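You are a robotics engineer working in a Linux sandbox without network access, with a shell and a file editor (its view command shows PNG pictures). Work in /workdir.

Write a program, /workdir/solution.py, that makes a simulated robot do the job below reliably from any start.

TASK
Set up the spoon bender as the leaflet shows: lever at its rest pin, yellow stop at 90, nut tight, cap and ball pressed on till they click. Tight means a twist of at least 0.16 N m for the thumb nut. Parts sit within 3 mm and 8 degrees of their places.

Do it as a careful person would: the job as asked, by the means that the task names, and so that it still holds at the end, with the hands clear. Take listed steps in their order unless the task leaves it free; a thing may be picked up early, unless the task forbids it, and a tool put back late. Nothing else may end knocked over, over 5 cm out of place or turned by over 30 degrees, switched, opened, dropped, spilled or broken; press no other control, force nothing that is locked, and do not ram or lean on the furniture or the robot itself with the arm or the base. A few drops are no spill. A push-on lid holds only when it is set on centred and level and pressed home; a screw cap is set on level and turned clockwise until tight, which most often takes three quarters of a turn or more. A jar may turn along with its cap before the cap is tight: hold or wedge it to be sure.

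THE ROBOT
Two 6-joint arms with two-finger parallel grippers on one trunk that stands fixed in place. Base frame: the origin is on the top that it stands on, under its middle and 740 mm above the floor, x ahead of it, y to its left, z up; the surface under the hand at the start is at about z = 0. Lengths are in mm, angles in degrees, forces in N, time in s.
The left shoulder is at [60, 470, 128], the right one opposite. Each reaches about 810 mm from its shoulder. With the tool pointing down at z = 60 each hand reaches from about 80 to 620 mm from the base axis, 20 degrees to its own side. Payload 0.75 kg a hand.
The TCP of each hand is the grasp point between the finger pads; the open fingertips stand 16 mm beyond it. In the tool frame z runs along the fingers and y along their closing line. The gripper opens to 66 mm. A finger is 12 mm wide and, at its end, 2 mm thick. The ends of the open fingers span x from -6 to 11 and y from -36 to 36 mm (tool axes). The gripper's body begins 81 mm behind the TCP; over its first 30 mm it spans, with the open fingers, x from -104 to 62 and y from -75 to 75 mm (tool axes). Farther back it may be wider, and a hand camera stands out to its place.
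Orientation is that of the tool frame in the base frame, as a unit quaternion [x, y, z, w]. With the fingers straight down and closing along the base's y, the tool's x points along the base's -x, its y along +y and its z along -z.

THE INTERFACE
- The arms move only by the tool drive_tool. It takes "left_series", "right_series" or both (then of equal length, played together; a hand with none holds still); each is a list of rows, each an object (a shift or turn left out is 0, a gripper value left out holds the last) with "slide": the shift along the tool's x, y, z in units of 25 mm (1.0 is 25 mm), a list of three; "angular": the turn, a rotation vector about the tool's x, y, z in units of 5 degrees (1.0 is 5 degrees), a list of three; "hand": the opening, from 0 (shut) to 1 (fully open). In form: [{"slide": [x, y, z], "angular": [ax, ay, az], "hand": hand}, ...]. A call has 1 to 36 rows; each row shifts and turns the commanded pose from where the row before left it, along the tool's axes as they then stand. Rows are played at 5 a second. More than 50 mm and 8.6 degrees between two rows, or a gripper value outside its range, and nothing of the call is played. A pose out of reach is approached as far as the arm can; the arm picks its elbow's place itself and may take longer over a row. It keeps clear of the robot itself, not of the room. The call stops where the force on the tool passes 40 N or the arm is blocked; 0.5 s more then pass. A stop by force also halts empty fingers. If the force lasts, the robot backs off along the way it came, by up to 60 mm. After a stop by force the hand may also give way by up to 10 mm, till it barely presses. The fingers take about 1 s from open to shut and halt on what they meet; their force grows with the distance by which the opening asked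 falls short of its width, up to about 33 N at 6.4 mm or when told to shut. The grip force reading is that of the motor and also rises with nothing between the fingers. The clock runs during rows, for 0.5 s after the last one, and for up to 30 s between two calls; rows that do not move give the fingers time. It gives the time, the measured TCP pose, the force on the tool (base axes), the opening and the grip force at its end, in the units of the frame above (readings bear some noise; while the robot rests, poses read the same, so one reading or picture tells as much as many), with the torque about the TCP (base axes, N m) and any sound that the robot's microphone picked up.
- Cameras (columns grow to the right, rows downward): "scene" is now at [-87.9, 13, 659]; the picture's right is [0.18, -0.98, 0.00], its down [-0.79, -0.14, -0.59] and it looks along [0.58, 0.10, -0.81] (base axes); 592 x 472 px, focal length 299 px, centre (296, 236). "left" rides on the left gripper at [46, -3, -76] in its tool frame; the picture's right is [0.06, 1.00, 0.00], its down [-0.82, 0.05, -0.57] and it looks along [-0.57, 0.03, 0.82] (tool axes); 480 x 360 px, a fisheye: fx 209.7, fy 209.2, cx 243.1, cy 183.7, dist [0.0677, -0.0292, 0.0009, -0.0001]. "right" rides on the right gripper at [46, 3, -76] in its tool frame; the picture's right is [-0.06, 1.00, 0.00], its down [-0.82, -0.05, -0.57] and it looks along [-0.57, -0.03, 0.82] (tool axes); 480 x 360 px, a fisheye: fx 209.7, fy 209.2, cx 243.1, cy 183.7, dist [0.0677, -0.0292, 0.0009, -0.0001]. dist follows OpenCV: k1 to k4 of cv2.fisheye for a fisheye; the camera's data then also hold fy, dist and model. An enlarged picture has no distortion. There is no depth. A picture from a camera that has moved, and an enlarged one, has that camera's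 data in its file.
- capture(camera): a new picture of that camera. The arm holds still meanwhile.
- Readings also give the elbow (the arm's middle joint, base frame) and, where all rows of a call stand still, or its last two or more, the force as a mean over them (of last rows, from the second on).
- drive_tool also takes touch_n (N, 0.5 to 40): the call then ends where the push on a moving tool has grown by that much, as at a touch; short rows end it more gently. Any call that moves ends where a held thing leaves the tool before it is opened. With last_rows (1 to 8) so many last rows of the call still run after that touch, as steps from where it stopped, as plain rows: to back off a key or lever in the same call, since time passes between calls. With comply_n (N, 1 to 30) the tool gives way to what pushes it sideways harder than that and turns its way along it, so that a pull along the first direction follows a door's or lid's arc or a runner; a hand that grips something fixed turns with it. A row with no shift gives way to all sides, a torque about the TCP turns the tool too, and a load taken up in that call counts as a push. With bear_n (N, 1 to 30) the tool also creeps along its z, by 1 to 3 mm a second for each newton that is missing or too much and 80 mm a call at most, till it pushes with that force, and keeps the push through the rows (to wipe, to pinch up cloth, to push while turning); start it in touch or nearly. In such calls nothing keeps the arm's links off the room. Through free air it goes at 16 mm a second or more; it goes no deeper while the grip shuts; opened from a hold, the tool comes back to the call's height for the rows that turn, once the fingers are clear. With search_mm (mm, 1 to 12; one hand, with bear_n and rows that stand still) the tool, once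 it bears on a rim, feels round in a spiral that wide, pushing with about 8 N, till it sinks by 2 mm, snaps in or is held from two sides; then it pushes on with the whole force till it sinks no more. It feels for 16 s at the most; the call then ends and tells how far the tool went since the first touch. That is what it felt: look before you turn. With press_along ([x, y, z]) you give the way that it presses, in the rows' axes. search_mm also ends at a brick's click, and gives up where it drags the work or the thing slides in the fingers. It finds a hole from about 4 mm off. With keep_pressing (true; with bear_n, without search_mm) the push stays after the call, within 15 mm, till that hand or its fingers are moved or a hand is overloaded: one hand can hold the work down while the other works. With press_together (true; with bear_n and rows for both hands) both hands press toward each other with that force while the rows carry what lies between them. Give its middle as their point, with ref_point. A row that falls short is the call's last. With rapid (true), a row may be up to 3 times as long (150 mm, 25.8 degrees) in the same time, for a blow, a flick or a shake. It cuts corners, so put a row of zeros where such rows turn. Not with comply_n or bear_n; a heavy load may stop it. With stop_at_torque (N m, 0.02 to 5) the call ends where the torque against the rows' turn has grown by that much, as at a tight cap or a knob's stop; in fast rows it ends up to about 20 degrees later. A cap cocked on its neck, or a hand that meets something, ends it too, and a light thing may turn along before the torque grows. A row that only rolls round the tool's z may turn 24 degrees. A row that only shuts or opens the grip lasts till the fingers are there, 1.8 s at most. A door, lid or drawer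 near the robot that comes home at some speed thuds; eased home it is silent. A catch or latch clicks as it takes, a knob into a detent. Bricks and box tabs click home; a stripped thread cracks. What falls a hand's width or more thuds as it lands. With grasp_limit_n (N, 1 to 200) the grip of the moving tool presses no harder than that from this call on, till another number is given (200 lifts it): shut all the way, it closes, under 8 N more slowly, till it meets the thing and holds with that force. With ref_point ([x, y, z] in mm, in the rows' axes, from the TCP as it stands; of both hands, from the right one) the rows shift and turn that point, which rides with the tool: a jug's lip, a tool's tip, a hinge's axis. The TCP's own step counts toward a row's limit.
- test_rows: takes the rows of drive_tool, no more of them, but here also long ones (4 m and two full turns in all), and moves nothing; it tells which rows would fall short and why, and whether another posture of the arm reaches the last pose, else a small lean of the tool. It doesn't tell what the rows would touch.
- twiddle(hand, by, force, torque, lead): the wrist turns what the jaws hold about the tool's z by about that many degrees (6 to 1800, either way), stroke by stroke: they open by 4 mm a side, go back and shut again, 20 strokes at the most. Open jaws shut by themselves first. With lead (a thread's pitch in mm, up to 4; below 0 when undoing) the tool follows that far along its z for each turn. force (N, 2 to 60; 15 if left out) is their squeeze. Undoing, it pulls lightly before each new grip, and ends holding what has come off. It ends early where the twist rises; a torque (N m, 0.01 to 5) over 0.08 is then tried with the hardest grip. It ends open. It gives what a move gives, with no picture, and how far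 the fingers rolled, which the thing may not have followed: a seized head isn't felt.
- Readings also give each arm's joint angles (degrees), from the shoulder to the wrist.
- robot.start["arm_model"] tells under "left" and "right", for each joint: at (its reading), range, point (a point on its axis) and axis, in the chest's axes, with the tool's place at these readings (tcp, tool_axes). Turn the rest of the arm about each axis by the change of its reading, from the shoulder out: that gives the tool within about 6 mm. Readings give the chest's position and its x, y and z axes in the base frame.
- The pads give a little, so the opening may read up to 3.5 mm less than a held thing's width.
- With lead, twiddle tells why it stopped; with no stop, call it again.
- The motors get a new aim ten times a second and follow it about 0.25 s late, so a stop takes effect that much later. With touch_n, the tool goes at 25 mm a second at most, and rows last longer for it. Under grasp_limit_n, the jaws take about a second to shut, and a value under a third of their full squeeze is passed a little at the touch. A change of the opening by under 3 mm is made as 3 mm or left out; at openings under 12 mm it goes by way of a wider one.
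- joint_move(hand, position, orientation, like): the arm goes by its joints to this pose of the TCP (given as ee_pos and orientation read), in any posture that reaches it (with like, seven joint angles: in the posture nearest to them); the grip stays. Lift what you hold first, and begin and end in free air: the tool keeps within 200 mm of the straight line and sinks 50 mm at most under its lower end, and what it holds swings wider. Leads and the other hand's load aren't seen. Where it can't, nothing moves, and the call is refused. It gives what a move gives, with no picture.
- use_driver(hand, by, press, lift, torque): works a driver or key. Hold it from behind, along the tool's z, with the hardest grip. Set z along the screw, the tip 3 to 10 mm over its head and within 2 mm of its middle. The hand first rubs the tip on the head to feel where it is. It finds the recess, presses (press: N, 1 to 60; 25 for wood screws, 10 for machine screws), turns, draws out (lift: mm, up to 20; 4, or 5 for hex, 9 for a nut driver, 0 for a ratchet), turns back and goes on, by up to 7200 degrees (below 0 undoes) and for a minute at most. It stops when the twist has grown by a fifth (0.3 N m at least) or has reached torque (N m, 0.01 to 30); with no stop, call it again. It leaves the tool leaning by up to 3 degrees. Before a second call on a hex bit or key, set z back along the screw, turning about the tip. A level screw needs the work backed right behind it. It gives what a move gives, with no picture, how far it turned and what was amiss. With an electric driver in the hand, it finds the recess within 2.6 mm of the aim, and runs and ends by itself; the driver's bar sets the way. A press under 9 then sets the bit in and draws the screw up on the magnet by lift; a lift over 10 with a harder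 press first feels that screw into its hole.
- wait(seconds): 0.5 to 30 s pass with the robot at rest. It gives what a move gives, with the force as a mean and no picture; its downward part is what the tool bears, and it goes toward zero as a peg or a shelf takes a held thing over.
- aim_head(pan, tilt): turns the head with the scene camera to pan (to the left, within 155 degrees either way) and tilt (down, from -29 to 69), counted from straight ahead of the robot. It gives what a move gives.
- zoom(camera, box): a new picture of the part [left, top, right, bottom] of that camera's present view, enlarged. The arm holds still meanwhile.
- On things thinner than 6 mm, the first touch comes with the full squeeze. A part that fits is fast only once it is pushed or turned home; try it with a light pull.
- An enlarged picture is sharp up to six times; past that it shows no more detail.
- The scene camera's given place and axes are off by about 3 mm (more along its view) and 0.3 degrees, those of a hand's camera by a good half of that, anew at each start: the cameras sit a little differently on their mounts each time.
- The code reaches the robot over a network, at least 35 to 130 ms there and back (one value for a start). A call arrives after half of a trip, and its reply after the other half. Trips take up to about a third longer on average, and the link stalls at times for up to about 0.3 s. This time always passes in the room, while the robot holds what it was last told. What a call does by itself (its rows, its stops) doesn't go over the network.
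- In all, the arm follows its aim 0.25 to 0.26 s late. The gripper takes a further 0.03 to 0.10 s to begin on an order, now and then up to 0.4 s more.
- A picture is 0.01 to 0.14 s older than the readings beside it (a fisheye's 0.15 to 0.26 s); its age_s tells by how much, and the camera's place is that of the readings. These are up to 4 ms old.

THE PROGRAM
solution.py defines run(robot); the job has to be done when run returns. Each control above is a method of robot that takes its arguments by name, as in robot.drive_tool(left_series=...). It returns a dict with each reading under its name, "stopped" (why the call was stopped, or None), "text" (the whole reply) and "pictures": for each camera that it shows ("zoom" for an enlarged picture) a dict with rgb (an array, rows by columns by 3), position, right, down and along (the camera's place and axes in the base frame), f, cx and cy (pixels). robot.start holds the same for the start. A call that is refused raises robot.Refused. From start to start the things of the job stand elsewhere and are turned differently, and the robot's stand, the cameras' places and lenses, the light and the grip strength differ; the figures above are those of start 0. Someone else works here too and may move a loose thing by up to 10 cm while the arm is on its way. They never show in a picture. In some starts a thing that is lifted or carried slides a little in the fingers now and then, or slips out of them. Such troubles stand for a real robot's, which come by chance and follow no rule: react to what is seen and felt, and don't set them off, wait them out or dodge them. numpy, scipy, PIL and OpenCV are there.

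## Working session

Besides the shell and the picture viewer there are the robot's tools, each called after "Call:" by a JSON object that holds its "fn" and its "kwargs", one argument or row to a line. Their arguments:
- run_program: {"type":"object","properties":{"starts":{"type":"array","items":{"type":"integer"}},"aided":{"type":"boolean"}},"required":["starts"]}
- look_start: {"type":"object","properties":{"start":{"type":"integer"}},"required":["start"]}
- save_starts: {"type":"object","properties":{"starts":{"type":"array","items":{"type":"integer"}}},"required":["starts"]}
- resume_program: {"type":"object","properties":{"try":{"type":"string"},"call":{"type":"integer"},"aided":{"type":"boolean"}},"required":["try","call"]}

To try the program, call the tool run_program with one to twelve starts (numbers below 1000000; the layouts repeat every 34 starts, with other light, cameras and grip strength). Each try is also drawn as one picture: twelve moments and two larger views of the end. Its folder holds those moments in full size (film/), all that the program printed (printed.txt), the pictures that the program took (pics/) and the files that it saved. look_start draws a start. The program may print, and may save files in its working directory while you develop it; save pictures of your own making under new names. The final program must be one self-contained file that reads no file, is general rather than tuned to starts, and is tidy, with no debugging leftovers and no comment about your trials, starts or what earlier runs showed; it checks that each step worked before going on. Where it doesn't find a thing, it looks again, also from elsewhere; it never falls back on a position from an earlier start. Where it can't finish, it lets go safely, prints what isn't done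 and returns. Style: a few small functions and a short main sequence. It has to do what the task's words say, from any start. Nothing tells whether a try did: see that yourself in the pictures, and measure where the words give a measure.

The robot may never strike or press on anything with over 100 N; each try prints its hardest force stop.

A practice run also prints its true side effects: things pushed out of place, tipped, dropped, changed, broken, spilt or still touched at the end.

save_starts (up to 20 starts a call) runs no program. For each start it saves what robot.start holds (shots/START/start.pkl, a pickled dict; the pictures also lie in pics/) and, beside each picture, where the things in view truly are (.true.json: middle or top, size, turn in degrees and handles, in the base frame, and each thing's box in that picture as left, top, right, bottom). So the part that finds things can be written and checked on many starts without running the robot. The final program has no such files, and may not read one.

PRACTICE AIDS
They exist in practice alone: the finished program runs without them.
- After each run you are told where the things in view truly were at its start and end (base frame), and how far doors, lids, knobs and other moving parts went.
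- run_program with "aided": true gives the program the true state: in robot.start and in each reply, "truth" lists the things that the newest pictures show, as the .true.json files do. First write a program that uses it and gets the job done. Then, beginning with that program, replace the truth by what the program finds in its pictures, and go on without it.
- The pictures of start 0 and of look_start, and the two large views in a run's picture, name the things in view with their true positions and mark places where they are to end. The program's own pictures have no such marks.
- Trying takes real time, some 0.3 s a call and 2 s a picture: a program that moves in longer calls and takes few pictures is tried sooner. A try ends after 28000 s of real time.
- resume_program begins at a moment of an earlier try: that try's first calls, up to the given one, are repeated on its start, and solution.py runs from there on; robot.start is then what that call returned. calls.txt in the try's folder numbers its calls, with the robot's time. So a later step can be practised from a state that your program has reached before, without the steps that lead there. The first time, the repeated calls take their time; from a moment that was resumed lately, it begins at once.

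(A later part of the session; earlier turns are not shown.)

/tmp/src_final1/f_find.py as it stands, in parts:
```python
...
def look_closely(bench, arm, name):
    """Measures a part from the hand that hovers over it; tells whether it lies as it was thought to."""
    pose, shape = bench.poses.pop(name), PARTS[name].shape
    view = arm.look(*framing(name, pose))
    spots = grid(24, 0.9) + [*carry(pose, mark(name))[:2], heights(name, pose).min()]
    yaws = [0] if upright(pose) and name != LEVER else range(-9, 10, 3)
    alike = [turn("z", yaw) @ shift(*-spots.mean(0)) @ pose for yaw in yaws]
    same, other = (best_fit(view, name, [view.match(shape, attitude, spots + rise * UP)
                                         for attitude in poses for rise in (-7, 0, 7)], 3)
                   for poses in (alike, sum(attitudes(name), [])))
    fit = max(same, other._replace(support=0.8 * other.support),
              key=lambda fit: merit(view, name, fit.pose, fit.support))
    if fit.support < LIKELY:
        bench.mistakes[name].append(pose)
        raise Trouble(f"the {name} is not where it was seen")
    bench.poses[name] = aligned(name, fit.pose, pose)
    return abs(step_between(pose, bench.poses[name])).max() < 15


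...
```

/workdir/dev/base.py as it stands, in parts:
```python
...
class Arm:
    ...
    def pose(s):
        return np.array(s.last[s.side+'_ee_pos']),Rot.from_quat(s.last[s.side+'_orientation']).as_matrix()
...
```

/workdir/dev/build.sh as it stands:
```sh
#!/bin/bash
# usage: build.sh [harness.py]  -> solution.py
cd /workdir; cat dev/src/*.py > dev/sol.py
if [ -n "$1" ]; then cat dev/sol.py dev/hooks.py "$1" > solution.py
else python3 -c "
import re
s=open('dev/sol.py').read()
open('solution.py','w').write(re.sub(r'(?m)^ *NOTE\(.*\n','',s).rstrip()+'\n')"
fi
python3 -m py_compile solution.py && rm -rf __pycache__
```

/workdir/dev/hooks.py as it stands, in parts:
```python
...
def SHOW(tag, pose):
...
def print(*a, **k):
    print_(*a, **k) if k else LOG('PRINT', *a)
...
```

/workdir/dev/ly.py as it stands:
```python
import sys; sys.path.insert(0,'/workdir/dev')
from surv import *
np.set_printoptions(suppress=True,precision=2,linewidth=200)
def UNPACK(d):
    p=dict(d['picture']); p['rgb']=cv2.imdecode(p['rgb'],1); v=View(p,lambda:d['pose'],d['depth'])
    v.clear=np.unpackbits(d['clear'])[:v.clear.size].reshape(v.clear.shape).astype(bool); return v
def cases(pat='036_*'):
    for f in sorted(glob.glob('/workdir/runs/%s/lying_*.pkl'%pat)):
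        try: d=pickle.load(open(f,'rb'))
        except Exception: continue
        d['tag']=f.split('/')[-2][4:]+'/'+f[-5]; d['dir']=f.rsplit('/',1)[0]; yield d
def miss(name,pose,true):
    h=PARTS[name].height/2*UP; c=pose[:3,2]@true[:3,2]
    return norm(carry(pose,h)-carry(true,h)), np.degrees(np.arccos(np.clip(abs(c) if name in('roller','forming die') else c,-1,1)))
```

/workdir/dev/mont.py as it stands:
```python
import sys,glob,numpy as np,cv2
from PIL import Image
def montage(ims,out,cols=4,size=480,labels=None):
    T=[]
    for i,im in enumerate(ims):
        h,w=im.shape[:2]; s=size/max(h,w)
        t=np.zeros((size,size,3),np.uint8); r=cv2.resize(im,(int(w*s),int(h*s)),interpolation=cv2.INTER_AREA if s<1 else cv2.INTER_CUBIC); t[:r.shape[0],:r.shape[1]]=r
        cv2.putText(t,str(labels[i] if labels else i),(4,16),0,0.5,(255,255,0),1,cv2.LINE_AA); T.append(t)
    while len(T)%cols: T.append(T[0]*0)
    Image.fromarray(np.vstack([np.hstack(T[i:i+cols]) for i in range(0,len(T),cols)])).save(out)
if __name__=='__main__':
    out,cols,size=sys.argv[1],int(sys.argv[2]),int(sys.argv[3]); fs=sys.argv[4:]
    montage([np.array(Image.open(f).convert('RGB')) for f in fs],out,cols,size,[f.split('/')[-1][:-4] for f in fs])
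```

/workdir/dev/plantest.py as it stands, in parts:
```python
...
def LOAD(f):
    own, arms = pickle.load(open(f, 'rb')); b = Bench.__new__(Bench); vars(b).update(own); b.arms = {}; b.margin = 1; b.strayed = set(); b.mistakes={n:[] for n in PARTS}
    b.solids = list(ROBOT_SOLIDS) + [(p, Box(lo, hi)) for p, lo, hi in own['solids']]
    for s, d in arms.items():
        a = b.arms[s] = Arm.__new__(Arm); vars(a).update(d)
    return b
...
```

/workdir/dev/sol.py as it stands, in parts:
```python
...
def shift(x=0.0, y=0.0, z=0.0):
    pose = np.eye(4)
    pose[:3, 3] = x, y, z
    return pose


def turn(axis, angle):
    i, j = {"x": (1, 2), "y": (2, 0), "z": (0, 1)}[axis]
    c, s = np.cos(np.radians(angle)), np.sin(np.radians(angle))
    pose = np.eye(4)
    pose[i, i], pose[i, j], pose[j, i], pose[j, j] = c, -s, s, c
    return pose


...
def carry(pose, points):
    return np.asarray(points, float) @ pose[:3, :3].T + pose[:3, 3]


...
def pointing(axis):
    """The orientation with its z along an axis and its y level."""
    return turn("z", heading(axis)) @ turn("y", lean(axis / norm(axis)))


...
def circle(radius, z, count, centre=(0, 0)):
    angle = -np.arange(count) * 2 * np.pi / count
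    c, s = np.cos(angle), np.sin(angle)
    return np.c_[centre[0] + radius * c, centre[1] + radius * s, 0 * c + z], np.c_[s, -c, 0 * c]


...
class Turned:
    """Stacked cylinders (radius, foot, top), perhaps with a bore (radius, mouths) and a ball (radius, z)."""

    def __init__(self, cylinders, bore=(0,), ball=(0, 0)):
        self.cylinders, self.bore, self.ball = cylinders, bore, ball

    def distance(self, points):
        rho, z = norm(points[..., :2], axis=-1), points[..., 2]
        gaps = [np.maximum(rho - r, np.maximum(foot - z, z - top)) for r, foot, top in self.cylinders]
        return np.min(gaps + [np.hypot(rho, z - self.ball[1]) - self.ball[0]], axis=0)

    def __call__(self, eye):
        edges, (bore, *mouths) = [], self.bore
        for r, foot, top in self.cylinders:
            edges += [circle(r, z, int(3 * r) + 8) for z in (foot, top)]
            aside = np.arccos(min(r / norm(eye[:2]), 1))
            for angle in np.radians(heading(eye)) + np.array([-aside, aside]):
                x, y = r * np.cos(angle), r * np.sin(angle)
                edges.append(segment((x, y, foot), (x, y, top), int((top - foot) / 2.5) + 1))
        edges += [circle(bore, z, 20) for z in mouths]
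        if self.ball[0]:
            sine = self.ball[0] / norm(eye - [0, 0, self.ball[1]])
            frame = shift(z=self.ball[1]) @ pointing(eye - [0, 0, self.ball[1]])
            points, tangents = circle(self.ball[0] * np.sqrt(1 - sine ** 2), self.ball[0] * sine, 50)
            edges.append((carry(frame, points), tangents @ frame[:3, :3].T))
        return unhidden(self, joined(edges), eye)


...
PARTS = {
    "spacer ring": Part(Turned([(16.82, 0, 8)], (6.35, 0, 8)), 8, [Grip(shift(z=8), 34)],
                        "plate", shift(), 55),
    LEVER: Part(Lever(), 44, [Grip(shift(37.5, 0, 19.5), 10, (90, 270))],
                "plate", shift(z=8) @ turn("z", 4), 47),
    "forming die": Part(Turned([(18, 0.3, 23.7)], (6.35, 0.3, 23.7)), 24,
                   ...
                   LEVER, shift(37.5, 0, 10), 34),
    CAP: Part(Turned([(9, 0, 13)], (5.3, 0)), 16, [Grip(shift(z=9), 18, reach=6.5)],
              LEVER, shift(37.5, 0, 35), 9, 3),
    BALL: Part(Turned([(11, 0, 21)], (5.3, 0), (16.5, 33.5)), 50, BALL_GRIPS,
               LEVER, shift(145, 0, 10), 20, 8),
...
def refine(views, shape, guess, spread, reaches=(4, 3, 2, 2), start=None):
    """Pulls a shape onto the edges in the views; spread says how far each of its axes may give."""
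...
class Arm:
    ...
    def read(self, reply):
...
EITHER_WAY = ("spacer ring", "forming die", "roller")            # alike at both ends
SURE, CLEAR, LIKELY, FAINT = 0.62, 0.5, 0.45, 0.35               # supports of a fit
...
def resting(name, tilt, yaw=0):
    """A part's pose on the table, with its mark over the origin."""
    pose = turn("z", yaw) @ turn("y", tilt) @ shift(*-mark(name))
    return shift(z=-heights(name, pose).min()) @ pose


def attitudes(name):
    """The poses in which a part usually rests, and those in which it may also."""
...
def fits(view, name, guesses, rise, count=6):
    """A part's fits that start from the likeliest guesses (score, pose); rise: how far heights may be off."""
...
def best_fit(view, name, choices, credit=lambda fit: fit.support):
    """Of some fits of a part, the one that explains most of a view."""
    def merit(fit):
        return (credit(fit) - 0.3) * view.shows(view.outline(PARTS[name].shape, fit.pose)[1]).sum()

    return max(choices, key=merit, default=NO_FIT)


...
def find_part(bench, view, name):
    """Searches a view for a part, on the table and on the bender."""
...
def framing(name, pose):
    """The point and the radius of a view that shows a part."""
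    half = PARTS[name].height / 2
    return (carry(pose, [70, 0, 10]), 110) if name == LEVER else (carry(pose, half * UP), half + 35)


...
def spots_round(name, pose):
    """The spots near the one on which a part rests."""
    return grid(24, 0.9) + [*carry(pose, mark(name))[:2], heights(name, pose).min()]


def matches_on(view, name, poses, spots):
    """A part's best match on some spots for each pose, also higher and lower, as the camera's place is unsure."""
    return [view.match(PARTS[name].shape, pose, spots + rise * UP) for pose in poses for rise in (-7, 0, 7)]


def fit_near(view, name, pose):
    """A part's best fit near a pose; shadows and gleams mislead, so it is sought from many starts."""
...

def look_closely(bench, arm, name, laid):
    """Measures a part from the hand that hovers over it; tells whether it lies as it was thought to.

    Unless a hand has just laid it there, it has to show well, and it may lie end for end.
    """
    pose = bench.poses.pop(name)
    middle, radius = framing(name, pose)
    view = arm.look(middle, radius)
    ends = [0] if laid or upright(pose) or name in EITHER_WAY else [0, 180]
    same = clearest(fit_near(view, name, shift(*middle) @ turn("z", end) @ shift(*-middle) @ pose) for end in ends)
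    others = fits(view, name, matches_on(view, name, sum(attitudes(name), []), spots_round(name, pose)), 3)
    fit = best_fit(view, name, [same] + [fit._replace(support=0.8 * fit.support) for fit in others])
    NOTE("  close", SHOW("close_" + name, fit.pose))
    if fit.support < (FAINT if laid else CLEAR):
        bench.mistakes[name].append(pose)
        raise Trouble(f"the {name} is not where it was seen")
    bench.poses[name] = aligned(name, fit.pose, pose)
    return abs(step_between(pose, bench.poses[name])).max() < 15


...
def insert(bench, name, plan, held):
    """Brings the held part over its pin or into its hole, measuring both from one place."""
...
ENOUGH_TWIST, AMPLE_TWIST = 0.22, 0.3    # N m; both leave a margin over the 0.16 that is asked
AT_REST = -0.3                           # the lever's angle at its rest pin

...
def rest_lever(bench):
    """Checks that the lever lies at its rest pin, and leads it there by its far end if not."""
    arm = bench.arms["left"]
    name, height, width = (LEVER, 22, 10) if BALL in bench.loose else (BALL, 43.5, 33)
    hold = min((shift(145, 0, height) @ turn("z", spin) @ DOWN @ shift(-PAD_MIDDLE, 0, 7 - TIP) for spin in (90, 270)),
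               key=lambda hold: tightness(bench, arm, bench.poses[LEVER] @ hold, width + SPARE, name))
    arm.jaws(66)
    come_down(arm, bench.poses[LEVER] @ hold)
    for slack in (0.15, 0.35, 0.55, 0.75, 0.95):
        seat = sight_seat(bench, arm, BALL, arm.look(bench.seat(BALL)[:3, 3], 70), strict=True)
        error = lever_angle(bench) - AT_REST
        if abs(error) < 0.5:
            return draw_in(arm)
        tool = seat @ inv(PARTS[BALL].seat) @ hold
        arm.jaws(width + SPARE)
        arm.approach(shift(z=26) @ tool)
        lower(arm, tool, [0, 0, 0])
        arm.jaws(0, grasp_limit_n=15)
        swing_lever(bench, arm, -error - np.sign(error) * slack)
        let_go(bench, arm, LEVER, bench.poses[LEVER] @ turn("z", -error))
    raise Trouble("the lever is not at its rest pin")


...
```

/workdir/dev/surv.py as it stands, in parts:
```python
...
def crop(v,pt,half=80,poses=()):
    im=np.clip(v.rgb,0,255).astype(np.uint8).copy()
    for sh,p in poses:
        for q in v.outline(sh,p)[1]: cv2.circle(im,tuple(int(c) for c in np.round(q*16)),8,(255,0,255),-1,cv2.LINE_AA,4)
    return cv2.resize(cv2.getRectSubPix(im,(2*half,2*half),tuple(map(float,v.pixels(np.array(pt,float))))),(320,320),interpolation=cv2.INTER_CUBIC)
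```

Call:
{"fn": "run_program", "kwargs": {
  "starts": [30,3,7,12],
  "aided": true
}}

```text
start 30: the program ran to its end; ended at 709 s after 384 calls; force stops 0; side effects: none; picture: runs/042_start30/film.png
truly, at the start (base frame, mm): spacer ring middle [229.0, 140.0, 4.0], turned -36.0 degrees; bending lever middle [357.0, -60.0, 22.0], turned 9.0 degrees; forming die middle [438.0, 112.0, 12.0], turned -5.0 degrees; roller middle [494.0, 150.0, 12.0], turned -6.0 degrees; tall stop middle [472.0, -128.0, 33.0], turned -89.0 degrees; angle stop middle [355.0, -165.0, 21.0], turned 0.0 degrees; thumb nut middle [367.0, 301.0, 12.0], turned -161.0 degrees; push cap middle [250.0, -161.0, 8.0], turned -81.0 degrees; ball handle middle [195.0, 45.0, 15.0], turned 180.0 degrees; short stop rack middle [447.0, -129.0, 10.0], turned -89.0 degrees; short tube middle [360.0, -220.0, 10.0], turned 0.0 degrees; short tube middle [480.0, -220.0, 10.0], turned 0.0 degrees; long tube middle [400.0, -280.0, 10.0], turned 0.0 degrees; leaflet middle [624.0, 119.0, 133.0], turned -89.0 degrees; long tube middle [380.0, -340.0, 10.0], turned 0.0 degrees
truly, at the end (base frame, mm): spacer ring middle [229.0, 140.0, 4.0], turned -36.0 degrees; bending lever middle [357.0, -60.0, 22.0], turned 9.0 degrees; forming die middle [438.0, 112.0, 12.0], turned -5.0 degrees; roller middle [494.0, 150.0, 12.0], turned -6.0 degrees; tall stop middle [472.0, -128.0, 33.0], turned -89.0 degrees; angle stop middle [167.0, 212.0, 8.0], turned -111.0 degrees; thumb nut middle [281.0, 325.0, 12.0], turned -160.0 degrees; push cap middle [200.0, -162.0, 9.0], turned -149.0 degrees; ball handle middle [195.0, 45.0, 15.0], turned 180.0 degrees; long tube middle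 [380.0, -340.0, 10.0], turned 0.0 degrees; long tube middle [400.0, -280.0, 10.0], turned 0.0 degrees; short tube middle [360.0, -220.0, 10.0], turned 0.0 degrees; short tube middle [480.0, -220.0, 10.0], turned 0.0 degrees; leaflet middle [624.0, -540.0, 133.0], turned -90.0 degrees; clamp bar middle [370.0, -740.0, 6.0], turned -90.0 degrees; short stop rack middle [447.0, -129.0, 10.0], turned -89.0 degrees

start 3: the program ran to its end; ended at 793 s after 442 calls; force stops 0; side effects: none; picture: runs/042_start3/film.png
truly, at the start (base frame, mm): spacer ring middle [445.0, 306.0, 4.0], turned -50.0 degrees; bending lever middle [364.0, 2.0, 22.0], turned -1.0 degrees; forming die middle [216.0, 433.0, 12.0], turned 117.0 degrees; roller middle [447.0, 116.0, 12.0], turned -93.0 degrees; tall stop middle [559.0, -155.0, 29.0], turned 151.0 degrees; angle stop middle [454.0, -49.0, 21.0], turned 27.0 degrees; thumb nut middle [246.0, 333.0, 12.0], turned -44.0 degrees; push cap middle [364.0, -74.0, 8.0], turned 104.0 degrees; ball handle middle [251.0, -85.0, 15.0], turned 136.0 degrees; leaflet middle [624.0, -490.0, 133.0], turned -90.0 degrees; long tube middle [380.0, -290.0, 10.0], turned 0.0 degrees; clamp bar middle [370.0, -690.0, 6.0], turned -90.0 degrees; long tube middle [400.0, -230.0, 10.0], turned 0.0 degrees; locating stop middle [442.0, -757.0, 29.0], turned -90.0 degrees; locating stop middle [498.0, -757.0, 29.0], turned -90.0 degrees; short tube middle [360.0, -170.0, 10.0], turned 0.0 degrees
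truly, at the end (base frame, mm): spacer ring middle [220.0, -163.0, 16.0], turned -130.0 degrees; bending lever middle [364.0, 2.0, 22.0], turned -1.0 degrees; forming die middle [216.0, 433.0, 12.0], turned 117.0 degrees; roller middle [447.0, 116.0, 12.0], turned -93.0 degrees; tall stop middle [559.0, -155.0, 29.0], turned 151.0 degrees; angle stop middle [141.0, 212.0, 8.0], turned -166.0 degrees; thumb nut middle [206.0, 380.0, 12.0], turned -48.0 degrees; push cap middle [336.0, -98.0, 9.0], turned -130.0 degrees; ball handle middle [251.0, -85.0, 15.0], turned 136.0 degrees; long tube middle [380.0, -290.0, 10.0], turned 0.0 degrees; long tube middle [400.0, -230.0, 10.0], turned 0.0 degrees; clamp bar middle [370.0, -690.0, 6.0], turned -90.0 degrees; leaflet middle [624.0, -490.0, 133.0], turned -90.0 degrees; short tube middle [360.0, -170.0, 10.0], turned 0.0 degrees; short tube middle [480.0, -170.0, 10.0], turned 0.0 degrees; locating stop middle [442.0, -757.0, 29.0], turned -90.0 degrees

start 7: the program ran to its end; ended at 807 s after 453 calls; force stops 0; side effects: none; picture: runs/042_start7/film.png
truly, at the start (base frame, mm): spacer ring middle [229.0, 217.0, 4.0], turned -98.0 degrees; bending lever middle [308.0, -52.0, 22.0], turned -7.0 degrees; forming die middle [315.0, 390.0, 12.0], turned 111.0 degrees; roller middle [476.0, 46.0, 12.0], turned -10.0 degrees; tall stop middle [597.0, -120.0, 29.0], turned 164.0 degrees; angle stop middle [476.0, -42.0, 21.0], turned -112.0 degrees; thumb nut middle [469.0, 176.0, 12.0], turned -105.0 degrees; push cap middle [228.0, -166.0, 8.0], turned -95.0 degrees; ball handle middle [234.0, 111.0, 15.0], turned -176.0 degrees; long tube middle [380.0, -340.0, 10.0], turned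 0.0 degrees; leaflet middle [624.0, -540.0, 133.0], turned -90.0 degrees; long tube middle [400.0, -280.0, 10.0], turned 0.0 degrees; short tube middle [360.0, -220.0, 10.0], turned 0.0 degrees; short tube middle [480.0, -220.0, 10.0], turned 0.0 degrees; clamp bar middle [370.0, -740.0, 6.0], turned -90.0 degrees; locating stop middle [442.0, -807.0, 29.0], turned -90.0 degrees
truly, at the end (base frame, mm): spacer ring middle [131.0, 186.0, 16.0], turned -30.0 degrees; bending lever middle [308.0, -52.0, 22.0], turned -7.0 degrees; forming die middle [315.0, 390.0, 12.0], turned 111.0 degrees; roller middle [476.0, 46.0, 12.0], turned -10.0 degrees; tall stop middle [597.0, -120.0, 29.0], turned 164.0 degrees; angle stop middle [134.0, 80.0, 8.0], turned 30.0 degrees; thumb nut middle [326.0, -147.0, 16.0], turned -10.0 degrees; push cap middle [255.0, -137.0, 9.0], turned -50.0 degrees; ball handle middle [234.0, 111.0, 15.0], turned -176.0 degrees; long tube middle [380.0, -340.0, 10.0], turned 0.0 degrees; long tube middle [400.0, -280.0, 10.0], turned 0.0 degrees; short tube middle [360.0, -220.0, 10.0], turned 0.0 degrees; short tube middle [480.0, -220.0, 10.0], turned 0.0 degrees; leaflet middle [624.0, -540.0, 133.0], turned -90.0 degrees; clamp bar middle [370.0, -740.0, 6.0], turned -90.0 degrees; short stop rack middle [460.0, -140.0, 10.0], turned -90.0 degrees

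start 12: the program ran to its end; ended at 775 s after 392 calls; force stops 0; side effects: none; picture: runs/042_start12/film.png
truly, at the start (base frame, mm): spacer ring middle [188.0, 165.0, 4.0], turned -137.0 degrees; bending lever middle [303.0, -123.0, 22.0], turned 176.0 degrees; forming die middle [464.0, 108.0, 12.0], turned -71.0 degrees; roller middle [442.0, 270.0, 12.0], turned 129.0 degrees; tall stop middle [483.0, -142.0, 33.0], turned -88.0 degrees; angle stop middle [433.0, -144.0, 25.0], turned -88.0 degrees; thumb nut middle [382.0, 302.0, 12.0], turned 15.0 degrees; push cap middle [185.0, -109.0, 8.0], turned 68.0 degrees; ball handle middle [578.0, -140.0, 15.0], turned 68.0 degrees; short tube middle [360.0, -220.0, 10.0], turned 0.0 degrees; short stop rack middle [458.0, -143.0, 10.0], turned -88.0 degrees; long tube middle [400.0, -280.0, 10.0], turned 0.0 degrees; short tube middle [480.0, -220.0, 10.0], turned 0.0 degrees; long tube middle [380.0, -340.0, 10.0], turned 0.0 degrees; leaflet middle [624.0, 112.0, 133.0], turned -91.0 degrees
truly, at the end (base frame, mm): spacer ring middle [182.0, 157.0, 17.0], turned 91.0 degrees; bending lever middle [303.0, -123.0, 22.0], turned 176.0 degrees; forming die middle [464.0, 108.0, 12.0], turned -71.0 degrees; roller middle [442.0, 270.0, 12.0], turned 129.0 degrees; tall stop middle [484.0, -142.0, 33.0], turned -90.0 degrees; angle stop middle [140.0, 73.0, 8.0], turned 28.0 degrees; thumb nut middle [153.0, -119.0, 16.0], turned 170.0 degrees; push cap middle [104.0, -29.0, 9.0], turned -124.0 degrees; ball handle middle [578.0, -140.0, 15.0], turned 68.0 degrees; long tube middle [380.0, -340.0, 10.0], turned 0.0 degrees; long tube middle [400.0, -280.0, 10.0], turned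 0.0 degrees; short tube middle [360.0, -220.0, 10.0], turned 0.0 degrees; short tube middle [480.0, -220.0, 10.0], turned 0.0 degrees; leaflet middle [624.0, -540.0, 133.0], turned -90.0 degrees; clamp bar middle [370.0, -740.0, 6.0], turned -90.0 degrees; short stop rack middle [458.0, -142.0, 10.0], turned -89.0 degrees
```

```bash
cd /workdir && cp dev/final2.py solution.py && for d in runs/042_*; do echo $d; grep -E "laid|trouble|no plan|not found|unseen|Error" $d/log.txt | cut -c1-170; ls $d | grep lying | tr '\n' ' '; echo; done; cat dev/surv.py | head -30; ls dev/*.py | xargs grep -l "from ly import"
```

```text
runs/042_start12
laid push cap [148.61  67.88   9.  ] [ 0.17 -0.98  0.  ] [-2.  0.  0.]
laid thumb nut [ 147.92 -131.82   15.6 ] [0.17 0.98 0.  ] [3.  1.  0.4]
trouble push cap the grip missed the push cap
laid spacer ring [184.   150.    16.82] [-1.  0.  0.] [2.   7.   0.18]
trouble push cap the fingers met something beside the push cap
laid angle stop [150.32  52.12   4.95] [-0.49  0.85  0.18] [ 0.    3.   -0.78]
lying_0.pkl lying_1.pkl lying_3.pkl lying_5.pkl 
runs/042_start3
laid push cap [158.61 202.12   9.  ] [0.17 0.98 0.  ] [-8.  8.  0.]
trouble thumb nut the grip missed the thumb nut
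laid push cap [171.39  37.88   9.  ] [-0.17 -0.98  0.  ] [-3.  5.  0.]
laid spacer ring [ 223.06 -172.57   16.82] [-0.77  0.64  0.  ] [ 0.    7.   -0.82]
laid push cap [ 346.13 -105.14    9.  ] [-0.77  0.64  0.  ] [-4.  2.  0.]
laid angle stop [146.41 240.33   4.95] [ 0.17 -0.97  0.18] [-9.   -8.   -0.78]
lying_0.pkl lying_2.pkl lying_3.pkl lying_4.pkl lying_5.pkl 
runs/042_start30
laid push cap [161.39 207.88   9.  ] [-0.17 -0.98  0.  ] [0. 2. 0.]
trouble thumb nut the grip missed the thumb nut
laid push cap [176.   -96.93   9.  ] [0.5  0.87 0.  ] [ 0. -7.  0.]
trouble spacer ring the fingers met something beside the spacer ring
laid push cap [ 196.   -153.07    9.  ] [ 0.5  -0.87  0.  ] [ 0. -2.  0.]
laid angle stop [189.4  202.94   4.95] [-0.92  0.34  0.18] [-3.    2.   -0.78]
lying_0.pkl lying_2.pkl lying_4.pkl lying_5.pkl 
runs/042_start7
trouble push cap the grip missed the push cap
laid thumb nut [ 327.92 -161.82   15.6 ] [0.17 0.98 0.  ] [-4.   3.   0.4]
laid push cap [ 236.13 -185.14    9.  ] [-0.77  0.64  0.  ] [-2.  2.  0.]
laid spacer ring [138.   176.54  16.82] [0.5  0.87 0.  ] [-9.    6.   -0.82]
laid push cap [ 266.13 -134.86    9.  ] [-0.77 -0.64  0.  ] [-5.  3.  0.]
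laid angle stop [150.32  62.12   4.95] [-0.49  0.85  0.18] [-6.    0.   -0.78]
lying_1.pkl lying_2.pkl lying_3.pkl lying_4.pkl lying_5.pkl 
"""python3 dev/surv.py RUN STATE SCENE_INDEX name  -> re-run find_part on a saved survey"""
import sys,json; sys.path.insert(0,'/workdir/dev')
from plantest import *
from PIL import Image
def pic(f):
    d=json.load(open(f+'.json')); d['rgb']=np.array(Image.open(f+'.png').convert('RGB')); return d
class Fake:
    def __init__(s,run,n): s.run,s.n=run,n
    def capture(s,camera): return {'pictures':{'scene':pic('%s/pics/%03d_scene'%(s.run,s.n))}}
    def zoom(s,camera,box): s.n+=1; return {'pictures':{'zoom':pic('%s/pics/%03d_zoom'%(s.run,s.n))}}
def surveys(run):
    ns=sorted(int(f.split('/')[-1].split('_')[0]) for f in glob.glob(run+'/pics/*_scene.png'))
    return [n for n in ns if len(glob.glob('%s/pics/%03d_zoom.png'%(run,n+6))) and not any(m in ns for m in range(n+1,n+7)) and all(glob.glob('%s/pics/%03d_zoom.png'%(run,n+k)) for k in range(1,7))]
def state_before(run,n):
    return '%s/state_%d.pkl'%(run,max([k for k in (int(f.split('_')[-1][:-4]) for f in glob.glob(run+'/state_*.pkl')) if k<=n]))
def setup(run,n):
    b=LOAD(state_before(run,n)); b.robot=Fake(run,n); b.poses={k:p for k,p in b.poses.items() if k not in b.loose}; v=mosaic(b); return b,v
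def crop(v,pt,half=80,poses=()):
    im=np.clip(v.rgb,0,255).astype(np.uint8).copy()
    for sh,p in poses:
        for q in v.outline(sh,p)[1]: cv2.circle(im,tuple(int(c) for c in np.round(q*16)),8,(255,0,255),-1,cv2.LINE_AA,4)
    return cv2.resize(cv2.getRectSubPix(im,(2*half,2*half),tuple(map(float,v.pixels(np.array(pt,float))))),(320,320),interpolation=cv2.INTER_CUBIC)
```

```bash
cd /workdir && sed -n 1,25p dev/plantest.py; cat > dev/capeval.py <<'EOF'
import sys; sys.path.insert(0,'/workdir/dev')
from ly import *
import plantest as P
from multiprocessing import Pool
class A:
    def __init__(s, v): s.v = v
    def look(s, *a): return s.v
def one(job):
    d, k = job; name, true = d['name'], d['true']; out = []
    b = LOAD('%s/state_%d.pkl' % (d['dir'], d['state']))
    if k < 0:
        v = UNPACK(d['views'][0]); b.poses.pop(name, None); f = find_part(b, v, name)
        return d['tag'], name, k, [('mosaic', f.support, *(miss(name, f.pose, true) if f.pose is not None else (99, 0)))]
    v = UNPACK(d['close'][k]); mid = framing(name, true)[0]
    up = shift(*mid[:2]) @ resting(name, 0)
    for tag, prior, laid in (('up', up, True), ('true', true, False), ('rev', shift(*mid) @ turn('z', 180) @ shift(*-mid) @ true, False)):
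        b.poses[name] = prior
        try:
            P.look_closely(b, A(v), name, laid); p = b.poses[name]
            sup = P.refine([v], PARTS[name].shape, p, [.01] * 6, (2,)).support
            m = miss(name, p, true)
            if name == 'spacer ring': m = (m[0], min(m[1], 180 - m[1]))
            out.append((tag, sup, *m))
        except Trouble: out.append((tag, 0, 99, 0))
    return d['tag'], name, k, out
if __name__ == '__main__':
    names = sys.argv[1:]
    jobs = [(d, k) for d in cases('042_*') if any(n in d['name'] for n in names) for k in range(-1, len(d['close']))]
    tot = {}
    with Pool(8) as pool:
        last = None
        for tag, name, k, out in pool.imap(one, jobs):
            if tag != last: print('\n%-12s %-6s' % (tag, name.split()[-1]), end=' ')
            last = tag; s = ''
            for t, sup, dist, ang in out:
                ok = dist < 7 and ang < 25; code = '.' if ok else 'T' if dist == 99 else 'e' if ang > 150 else 'x'
                s += code; tot.setdefault(t, []).append(ok)
            print('%s%.2f' % (s, out[min(1, len(out) - 1)][1]), end=' ')
    print(); print({t: '%d/%d' % (sum(v), len(v)) for t, v in tot.items()})
EOF
nproc; time OMP_NUM_THREADS=1 python3 dev/capeval.py cap nut ring angle
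```

```text
import sys,time,pickle,glob
src=open('/workdir/dev/sol.py').read(); NOTE=SHOW=lambda *a:None
exec(src)
def LOAD(f):
    own, arms = pickle.load(open(f, 'rb')); b = Bench.__new__(Bench); vars(b).update(own); b.arms = {}; b.margin = 1; b.strayed = set(); b.mistakes={n:[] for n in PARTS}
    b.solids = list(ROBOT_SOLIDS) + [(p, Box(lo, hi)) for p, lo, hi in own['solids']]
    for s, d in arms.items():
        a = b.arms[s] = Arm.__new__(Arm); vars(a).update(d)
    return b
if __name__=='__main__':
  b=LOAD(sys.argv[1]); name=sys.argv[2]; tilt=float(sys.argv[3])
  b.poses.pop(name,None); print('spot',free_spot(b,name))
  for xy in eval(sys.argv[4]):
    out=[]
    for yaw in range(0,360,90):
        b.poses[name]=shift(*xy)@resting(name,tilt,yaw); t=time.time(); s=''
        try:
            for k in range(5):
                p=plan_fitting(b,name,b.poses[name])
                if p: s+='F'; break
                p=plan_moving(b,name,b.poses[name])
                if not p: raise Trouble()
                s+='%s%d>%d,'%(p.arm.side[0],lean(-p.hold[:3,2])+.5,lean(p.goal[:3,2])+.5); b.poses[name]=p.goal
        except Trouble: s+='X'
        out.append(s+'(%ds)'%(time.time()-t))
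2
Still running in the background as job /tmp/bash_jobs.1000/dc97879c9e32 (pid 11352).
```

```bash
cd /tmp/bash_jobs.1000/dc97879c9e32; ls; cat rc 2>/dev/null; tail -n 30 stdout | cut -c1-220; cat stderr | tail; ps aux | grep capeval | head -3; free -m
```

```text
pid
rc
stderr
stdout
waiter
0
        try:
            for k in range(5):
                p=plan_fitting(b,name,b.poses[name])
                if p: s+='F'; break
                p=plan_moving(b,name,b.poses[name])
                if not p: raise Trouble()
                s+='%s%d>%d,'%(p.arm.side[0],lean(-p.hold[:3,2])+.5,lean(p.goal[:3,2])+.5); b.poses[name]=p.goal
        except Trouble: s+='X'
        out.append(s+'(%ds)'%(time.time()-t))
2

start12/0    cap    x0.63 exx0.89 .ee0.89 ...1.00 e..0.71 TTT0.00 TTT0.00 
start12/1    nut    .0.78 ...0.80 ...0.81 ...0.81 ...0.85 ...0.83 ...0.80 
start12/3    ring   e0.94 ...0.80 ...0.74 xxx0.72 ...0.76 ...0.82 ...0.82 
start12/5    stop   .0.58 xxx0.83 x..0.70 xxx0.84 x..0.81 ...0.88 x..0.84 
start3/0     cap    .0.76 xee0.89 xxx0.94 xee0.86 xxx0.92 xxx0.95 exx0.91 
start3/2     cap    e0.62 .ee0.75 e..0.89 x..0.74 e..0.92 e..0.83 x..0.68 
start3/3     ring   .0.88 ...0.82 xxx0.78 ...0.82 xxx0.74 xxx0.75 xxx0.91 
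start3/4     cap    e0.71 xxx0.82 x..0.65 xxx0.85 Txx0.69 xee0.75 xxx0.71 
start3/5     stop   .0.59 ...0.82 xxx0.79 x..0.85 xxx0.76 ...0.85 xxx0.66 
start30/0    cap    e0.72 e..0.69 exx0.88 e..0.75 .ee0.97 .ee0.97 x..0.71 
start30/2    cap    .0.90 ...0.89 e..0.89 ...1.00 ...0.86 e..0.91 ...0.86 
start30/4    cap    .0.90 ...0.86 xee0.62 e..0.91 .ee0.91 ...0.97 .ee0.83 
start30/5    stop   .0.73 ...0.74 ...0.71 ...0.76 ...0.76 .xx0.67 ...0.70 
start7/1     nut    .0.79 ...0.90 x..0.74 Txx0.91 xxx0.76 ...0.78 x..0.84 
start7/2     cap    e0.70 x..0.82 xxx0.91 xxx0.98 .ee0.75 xxx0.95 xee0.75 
start7/3     ring   e0.94 x..0.83 ...0.78 ...0.85 ...0.87 ...0.83 ...0.81 
start7/4     cap    x0.52 xee0.85 xxx0.68 xxx0.69 xxx0.82 x..0.81 xxx0.83 
start7/5     stop   .0.56 ...0.72 x..0.77 xxx0.80 ...0.94 xxx0.78 x..0.80 
{'mosaic': '10/18', 'up': '45/108', 'true': '61/108', 'rev': '61/108'}

real	11m59.396s
user	23m29.176s
sys	0m5.348s
agent    11519  0.0  0.0   4320  2672 ?        S    23:28   0:00 grep capeval
               total        used        free      shared  buff/cache   available
Mem:            3984         359        3576          13         301        3624
Swap:              0           0           0
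```

```bash
cd /workdir && cp dev/sol.py /tmp/sol_nodome.py && python3 - <<'EOF'
import sys; sys.path.insert(0,'dev'); from ed import *
f='b_shapes.py'
sub(f,'''    """Stacked cylinders (radius, foot, top), perhaps with a bore (radius, mouths) and a ball (radius, z)."""

    def __init__(self, cylinders, bore=(0,), ball=(0, 0)):
        self.cylinders, self.bore, self.ball = cylinders, bore, ball
''','''    """Stacked cylinders (radius, foot, top), perhaps with a bore (radius, mouths) and a dome (radius, z, foot)."""

    def __init__(self, cylinders, bore=(0,), dome=(0, 0, 0)):
        self.cylinders, self.bore, self.dome = cylinders, bore, dome
''')
sub(f,'''        return np.min(gaps + [np.hypot(rho, z - self.ball[1]) - self.ball[0]], axis=0)
''','''        r, middle, foot = self.dome
        return np.min(gaps + [np.maximum(np.hypot(rho, z - middle) - r, foot - z)], axis=0)
''')
sub(f,'''        if self.ball[0]:
            sine = self.ball[0] / norm(eye - [0, 0, self.ball[1]])
            frame = shift(z=self.ball[1]) @ pointing(eye - [0, 0, self.ball[1]])
            points, tangents = circle(self.ball[0] * np.sqrt(1 - sine ** 2), self.ball[0] * sine, 50)
            edges.append((carry(frame, points), tangents @ frame[:3, :3].T))
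''','''        r, middle, foot = self.dome
        if r:
            sine, frame = r / norm(eye - [0, 0, middle]), shift(z=middle) @ pointing(eye - [0, 0, middle])
            points, tangents = circle(r * np.sqrt(1 - sine ** 2), r * sine, 50 if foot < middle else 110)
            points, tangents = carry(frame, points), tangents @ frame[:3, :3].T
            edges.append((points[points[:, 2] > foot], tangents[points[:, 2] > foot]))
''')
sub(f,'Turned([(9, 0, 13)], (5.3, 0))','Turned([(9, 0, 12.8)], (5.3, 0), (14.2, 1.8, 12.8))')
sub(f,'(16.5, 33.5))','(16.5, 33.5, 0))')
sub('i_job.py','AT_REST = -0.3 ','AT_REST = -0.2 ')
sub('i_job.py','if abs(error) < 0.5:','if abs(error) < 0.65:')
EOF
cat dev/src/*.py > dev/sol.py
python3 - <<'EOF'
s=open('/workdir/dev/capeval.py').read()
s=s.replace("ok = dist < 7 and ang < 25","ok = dist < 40 and ang < 25").replace(", ('rev', shift(*mid) @ turn('z', 180) @ shift(*-mid) @ true, False))",")").replace("Pool(8)","Pool(2)")
s=s.replace("out.append((tag, sup, *m))","out.append((tag, sup, *m))\n            cv2.imwrite('/tmp/cap/%s_%d_%s.png' % (d['tag'].replace('/', '_'), k, tag), crop(v, framing(name, p)[0], 75, [(PARTS[name].shape, p)])[..., ::-1])")
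open('/workdir/dev/capeval.py','w').write(s)
EOF
mkdir -p /tmp/cap; time OMP_NUM_THREADS=1 timeout 560 python3 dev/capeval.py cap
```

```text
start12/0    cap    x0.63 e.0.92 ..0.86 ..1.00 ..0.80 TT0.00 TT0.00 
start3/0     cap    .0.79 .e0.88 ..0.96 ..0.82 ..0.86 ..0.92 e.0.95 
start3/2     cap    x0.58 .e0.62 ..0.69 e.0.82 ..0.92 e.0.95 x.0.70 
start3/4     cap    e0.75 ..0.86 x.0.59 ..0.85 e.0.71 ..0.75 ..0.75 
start30/0    cap    e0.77 ..0.81 ..0.89 e.0.75 .e0.96 .e0.81 e.0.73 
start30/2    cap    .0.90 ..0.88 ..0.81 ..1.00 ..0.86 e.0.89 ..0.85 
start30/4    cap    .0.91 ee0.82 ..0.68 e.0.86 .e0.94 ..0.77 ..0.77 
start7/2     cap    e0.75 e.0.85 ..0.93 ..0.99 ..0.68 ..0.95 ..0.78 
start7/4     cap    x0.57 ..0.69 x.0.70 x.0.69 ..0.80 ..0.69 ..0.81 
{'mosaic': '3/9', 'up': '37/54', 'true': '46/54'}
real	3m16.894s
user	6m23.447s
sys	0m2.164s
```

```bash
cd /tmp/cap && python3 /workdir/dev/mont.py /workdir/view/m.png 6 260 start3_0_0_true.png start3_2_0_true.png start30_0_3_true.png start30_0_4_true.png start30_4_0_true.png start30_4_3_true.png start12_0_0_up.png start3_0_5_up.png start3_2_4_up.png start30_2_4_up.png start3_4_1_up.png start7_4_1_up.png
```

```text
(no output)
```

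View /workdir/view/m.png

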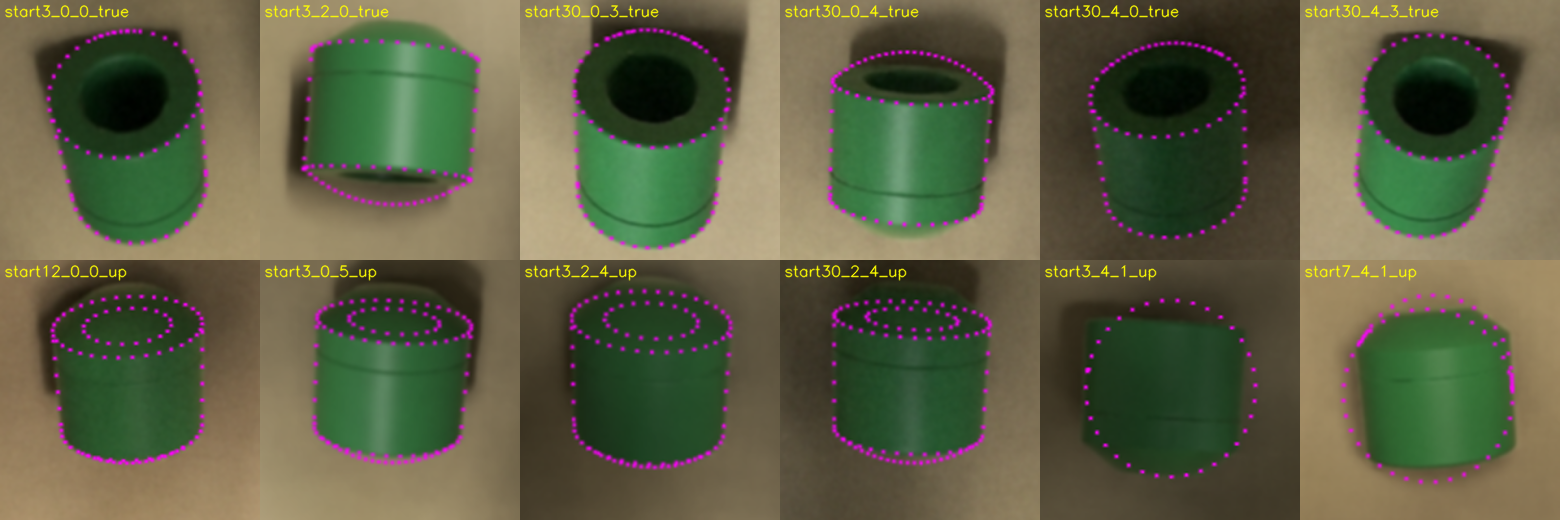

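```bash
cd /workdir && python3 - <<'EOF'
import sys; sys.path.insert(0,'dev'); from ed import *
f='f_find.py'
sub(f,'''def look_closely(bench, arm, name, laid):''','''def fit_either_end(view, name, pose):
    """A part's best fit near a pose or, if it lies on its side, near that pose turned end for end."""
    middle, ends = framing(name, pose)[0], [0] if abs(pose[2, 2]) > 0.9 or name in EITHER_WAY else [0, 180]
    poses = [shift(*middle) @ turn("z", end) @ shift(*-middle) @ pose for end in ends]
    return best_fit(view, name, [fit_near(view, name, start) for start in poses])


def look_closely(bench, arm, name, laid):''')
cut(f,'''    middle, radius = framing(name, pose)
    view = arm.look(middle, radius)
''','''    NOTE("  close", SHOW("close_" + name, fit.pose))
    if fit.support < (FAINT''','''    view = arm.look(*framing(name, pose))
    same = (fit_near if laid else fit_either_end)(view, name, pose)
    others = fits(view, name, matches_on(view, name, sum(attitudes(name), []), spots_round(name, pose)), 3)
    fit = best_fit(view, name, [same] + [fit._replace(support=0.8 * fit.support) for fit in others])
    if fit is not same:
        fit = fit_either_end(view, name, fit.pose)
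''')
EOF
grep -n "def look_closely" -A22 dev/src/f_find.py; cat dev/src/*.py > dev/sol.py; time OMP_NUM_THREADS=1 timeout 560 python3 dev/capeval.py cap
```

```text
198:def look_closely(bench, arm, name, laid):
199-    """Measures a part from the hand that hovers over it; tells whether it lies as it was thought to.
200-
201-    Unless a hand has just laid it there, it has to show well, and it may lie end for end.
202-    """
203-    pose = bench.poses.pop(name)
204-    view = arm.look(*framing(name, pose))
205-    same = (fit_near if laid else fit_either_end)(view, name, pose)
206-    others = fits(view, name, matches_on(view, name, sum(attitudes(name), []), spots_round(name, pose)), 3)
207-    fit = best_fit(view, name, [same] + [fit._replace(support=0.8 * fit.support) for fit in others])
208-    if fit is not same:
209-        fit = fit_either_end(view, name, fit.pose)
210-    NOTE("  close", SHOW("close_" + name, fit.pose))
211-    if fit.support < (FAINT if laid else CLEAR):
212-        bench.mistakes[name].append(pose)
213-        raise Trouble(f"the {name} is not where it was seen")
214-    bench.poses[name] = aligned(name, fit.pose, pose)
215-    return abs(step_between(pose, bench.poses[name])).max() < 15
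216-
217-
218-def sight_lever(bench, views, plate):
219-    """Measures how the lever is turned on its post, by the sides of its bar; tells whether they are seen."""
220-    post = shift(*PARTS[LEVER].seat[:3, 3])

start12/0    cap    x0.63 e.0.92 ..0.86 ..1.00 ..0.80 xT0.00 TT0.00 
start3/0     cap    .0.79 ..0.86 ..0.96 ..0.82 ..0.86 ..0.92 ..0.95 
start3/2     cap    x0.58 ..0.59 ..0.69 ..0.82 ..0.92 ..0.95 x.0.70 
start3/4     cap    e0.75 ..0.86 x.0.59 ..0.85 ..0.71 ..0.75 ..0.75 
start30/0    cap    e0.77 .e0.67 ..0.89 ee0.73 ..0.94 ..0.81 ..0.73 
start30/2    cap    .0.90 ..0.88 ..0.81 ..1.00 ..0.86 ..0.89 ..0.85 
start30/4    cap    .0.91 e.0.75 .e0.49 ee0.77 ..0.79 ..0.77 ..0.77 
start7/2     cap    e0.75 e.0.85 ..0.93 ..0.99 ..0.68 ..0.95 .e0.62 
start7/4     cap    x0.57 ..0.69 x.0.70 x.0.69 ..0.80 ..0.57 ..0.81 
{'mosaic': '3/9', 'up': '43/54', 'true': '47/54'}
real	4m34.974s
user	8m48.952s
sys	0m1.905s
```

```bash
cd /workdir && python3 - <<'EOF'
import sys; sys.path.insert(0,'dev'); from ed import *
sub('f_find.py','''[fit_near(view, name, start) for start in poses])''','''[fit_near(view, name, start) for start in poses], lambda fit: fit.support - 0.25)''')
EOF
cat dev/src/*.py > dev/sol.py; time OMP_NUM_THREADS=1 timeout 560 python3 dev/capeval.py cap
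```

```text
start12/0    cap    x0.63 ..0.92 ..0.86 ..1.00 ..0.80 xT0.00 TT0.00 
start3/0     cap    .0.79 ..0.86 ..0.96 ..0.82 ..0.86 ..0.92 ..0.95 
start3/2     cap    x0.58 ee0.62 ..0.69 ..0.82 ..0.92 ..0.95 x.0.70 
start3/4     cap    e0.75 ..0.86 x.0.59 ..0.85 ..0.71 ..0.75 ..0.75 
start30/0    cap    e0.77 ..0.81 ..0.89 ..0.75 ..0.94 ..0.81 ..0.73 
start30/2    cap    .0.90 ..0.88 ..0.81 ..1.00 ..0.86 ..0.89 ..0.85 
start30/4    cap    .0.91 ee0.82 ..0.68 e.0.86 .e0.94 ..0.77 ..0.77 
start7/2     cap    e0.75 ..0.85 ..0.93 ..0.99 ..0.68 ..0.95 ..0.78 
start7/4     cap    x0.57 ..0.69 x.0.70 x.0.69 ..0.80 .e0.66 ..0.81 
{'mosaic': '3/9', 'up': '45/54', 'true': '48/54'}
real	5m3.116s
user	9m48.029s
sys	0m1.958s
```

```bash
cd /workdir && sed -e "s/'042_\*'/'036_*'/" -e "s/dist < 40/dist < 25/" -e "s/range(-1, len/range(0, len/" dev/capeval.py > dev/capeval2.py && (OMP_NUM_THREADS=1 nohup python3 dev/capeval2.py tall die roller > /tmp/reg.txt 2>&1 &) ; dev/build.sh dev/none.py; cat dev/s.sh
```

```text
#!/bin/bash
python3 /workdir/dev/sum.py "$@" | sed -E -e 's/ #[0-9]* left went: \[[^]]*\](, : sank)?//g' -e 's/ #[0-9]* snap P ([0-9]+) \[[^]]*\] \[[^]]*\]/ snap\1/' -e 's/ h[0-3]( |$)/ /g' -e 's/ h[0-3]( |$)/ /g' -e 's/ #[0-9]* : tq//g' -e 's/array//' -e 's/ <([lr]) 0\/0>/ \1/g' -e 's/^[a-z]+ ([a-z]+ [0-9]) @[0-9]+/\1/' -e 's/^roller ([0-9]) @[0-9]+/roller \1/' | cut -c1-260
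```

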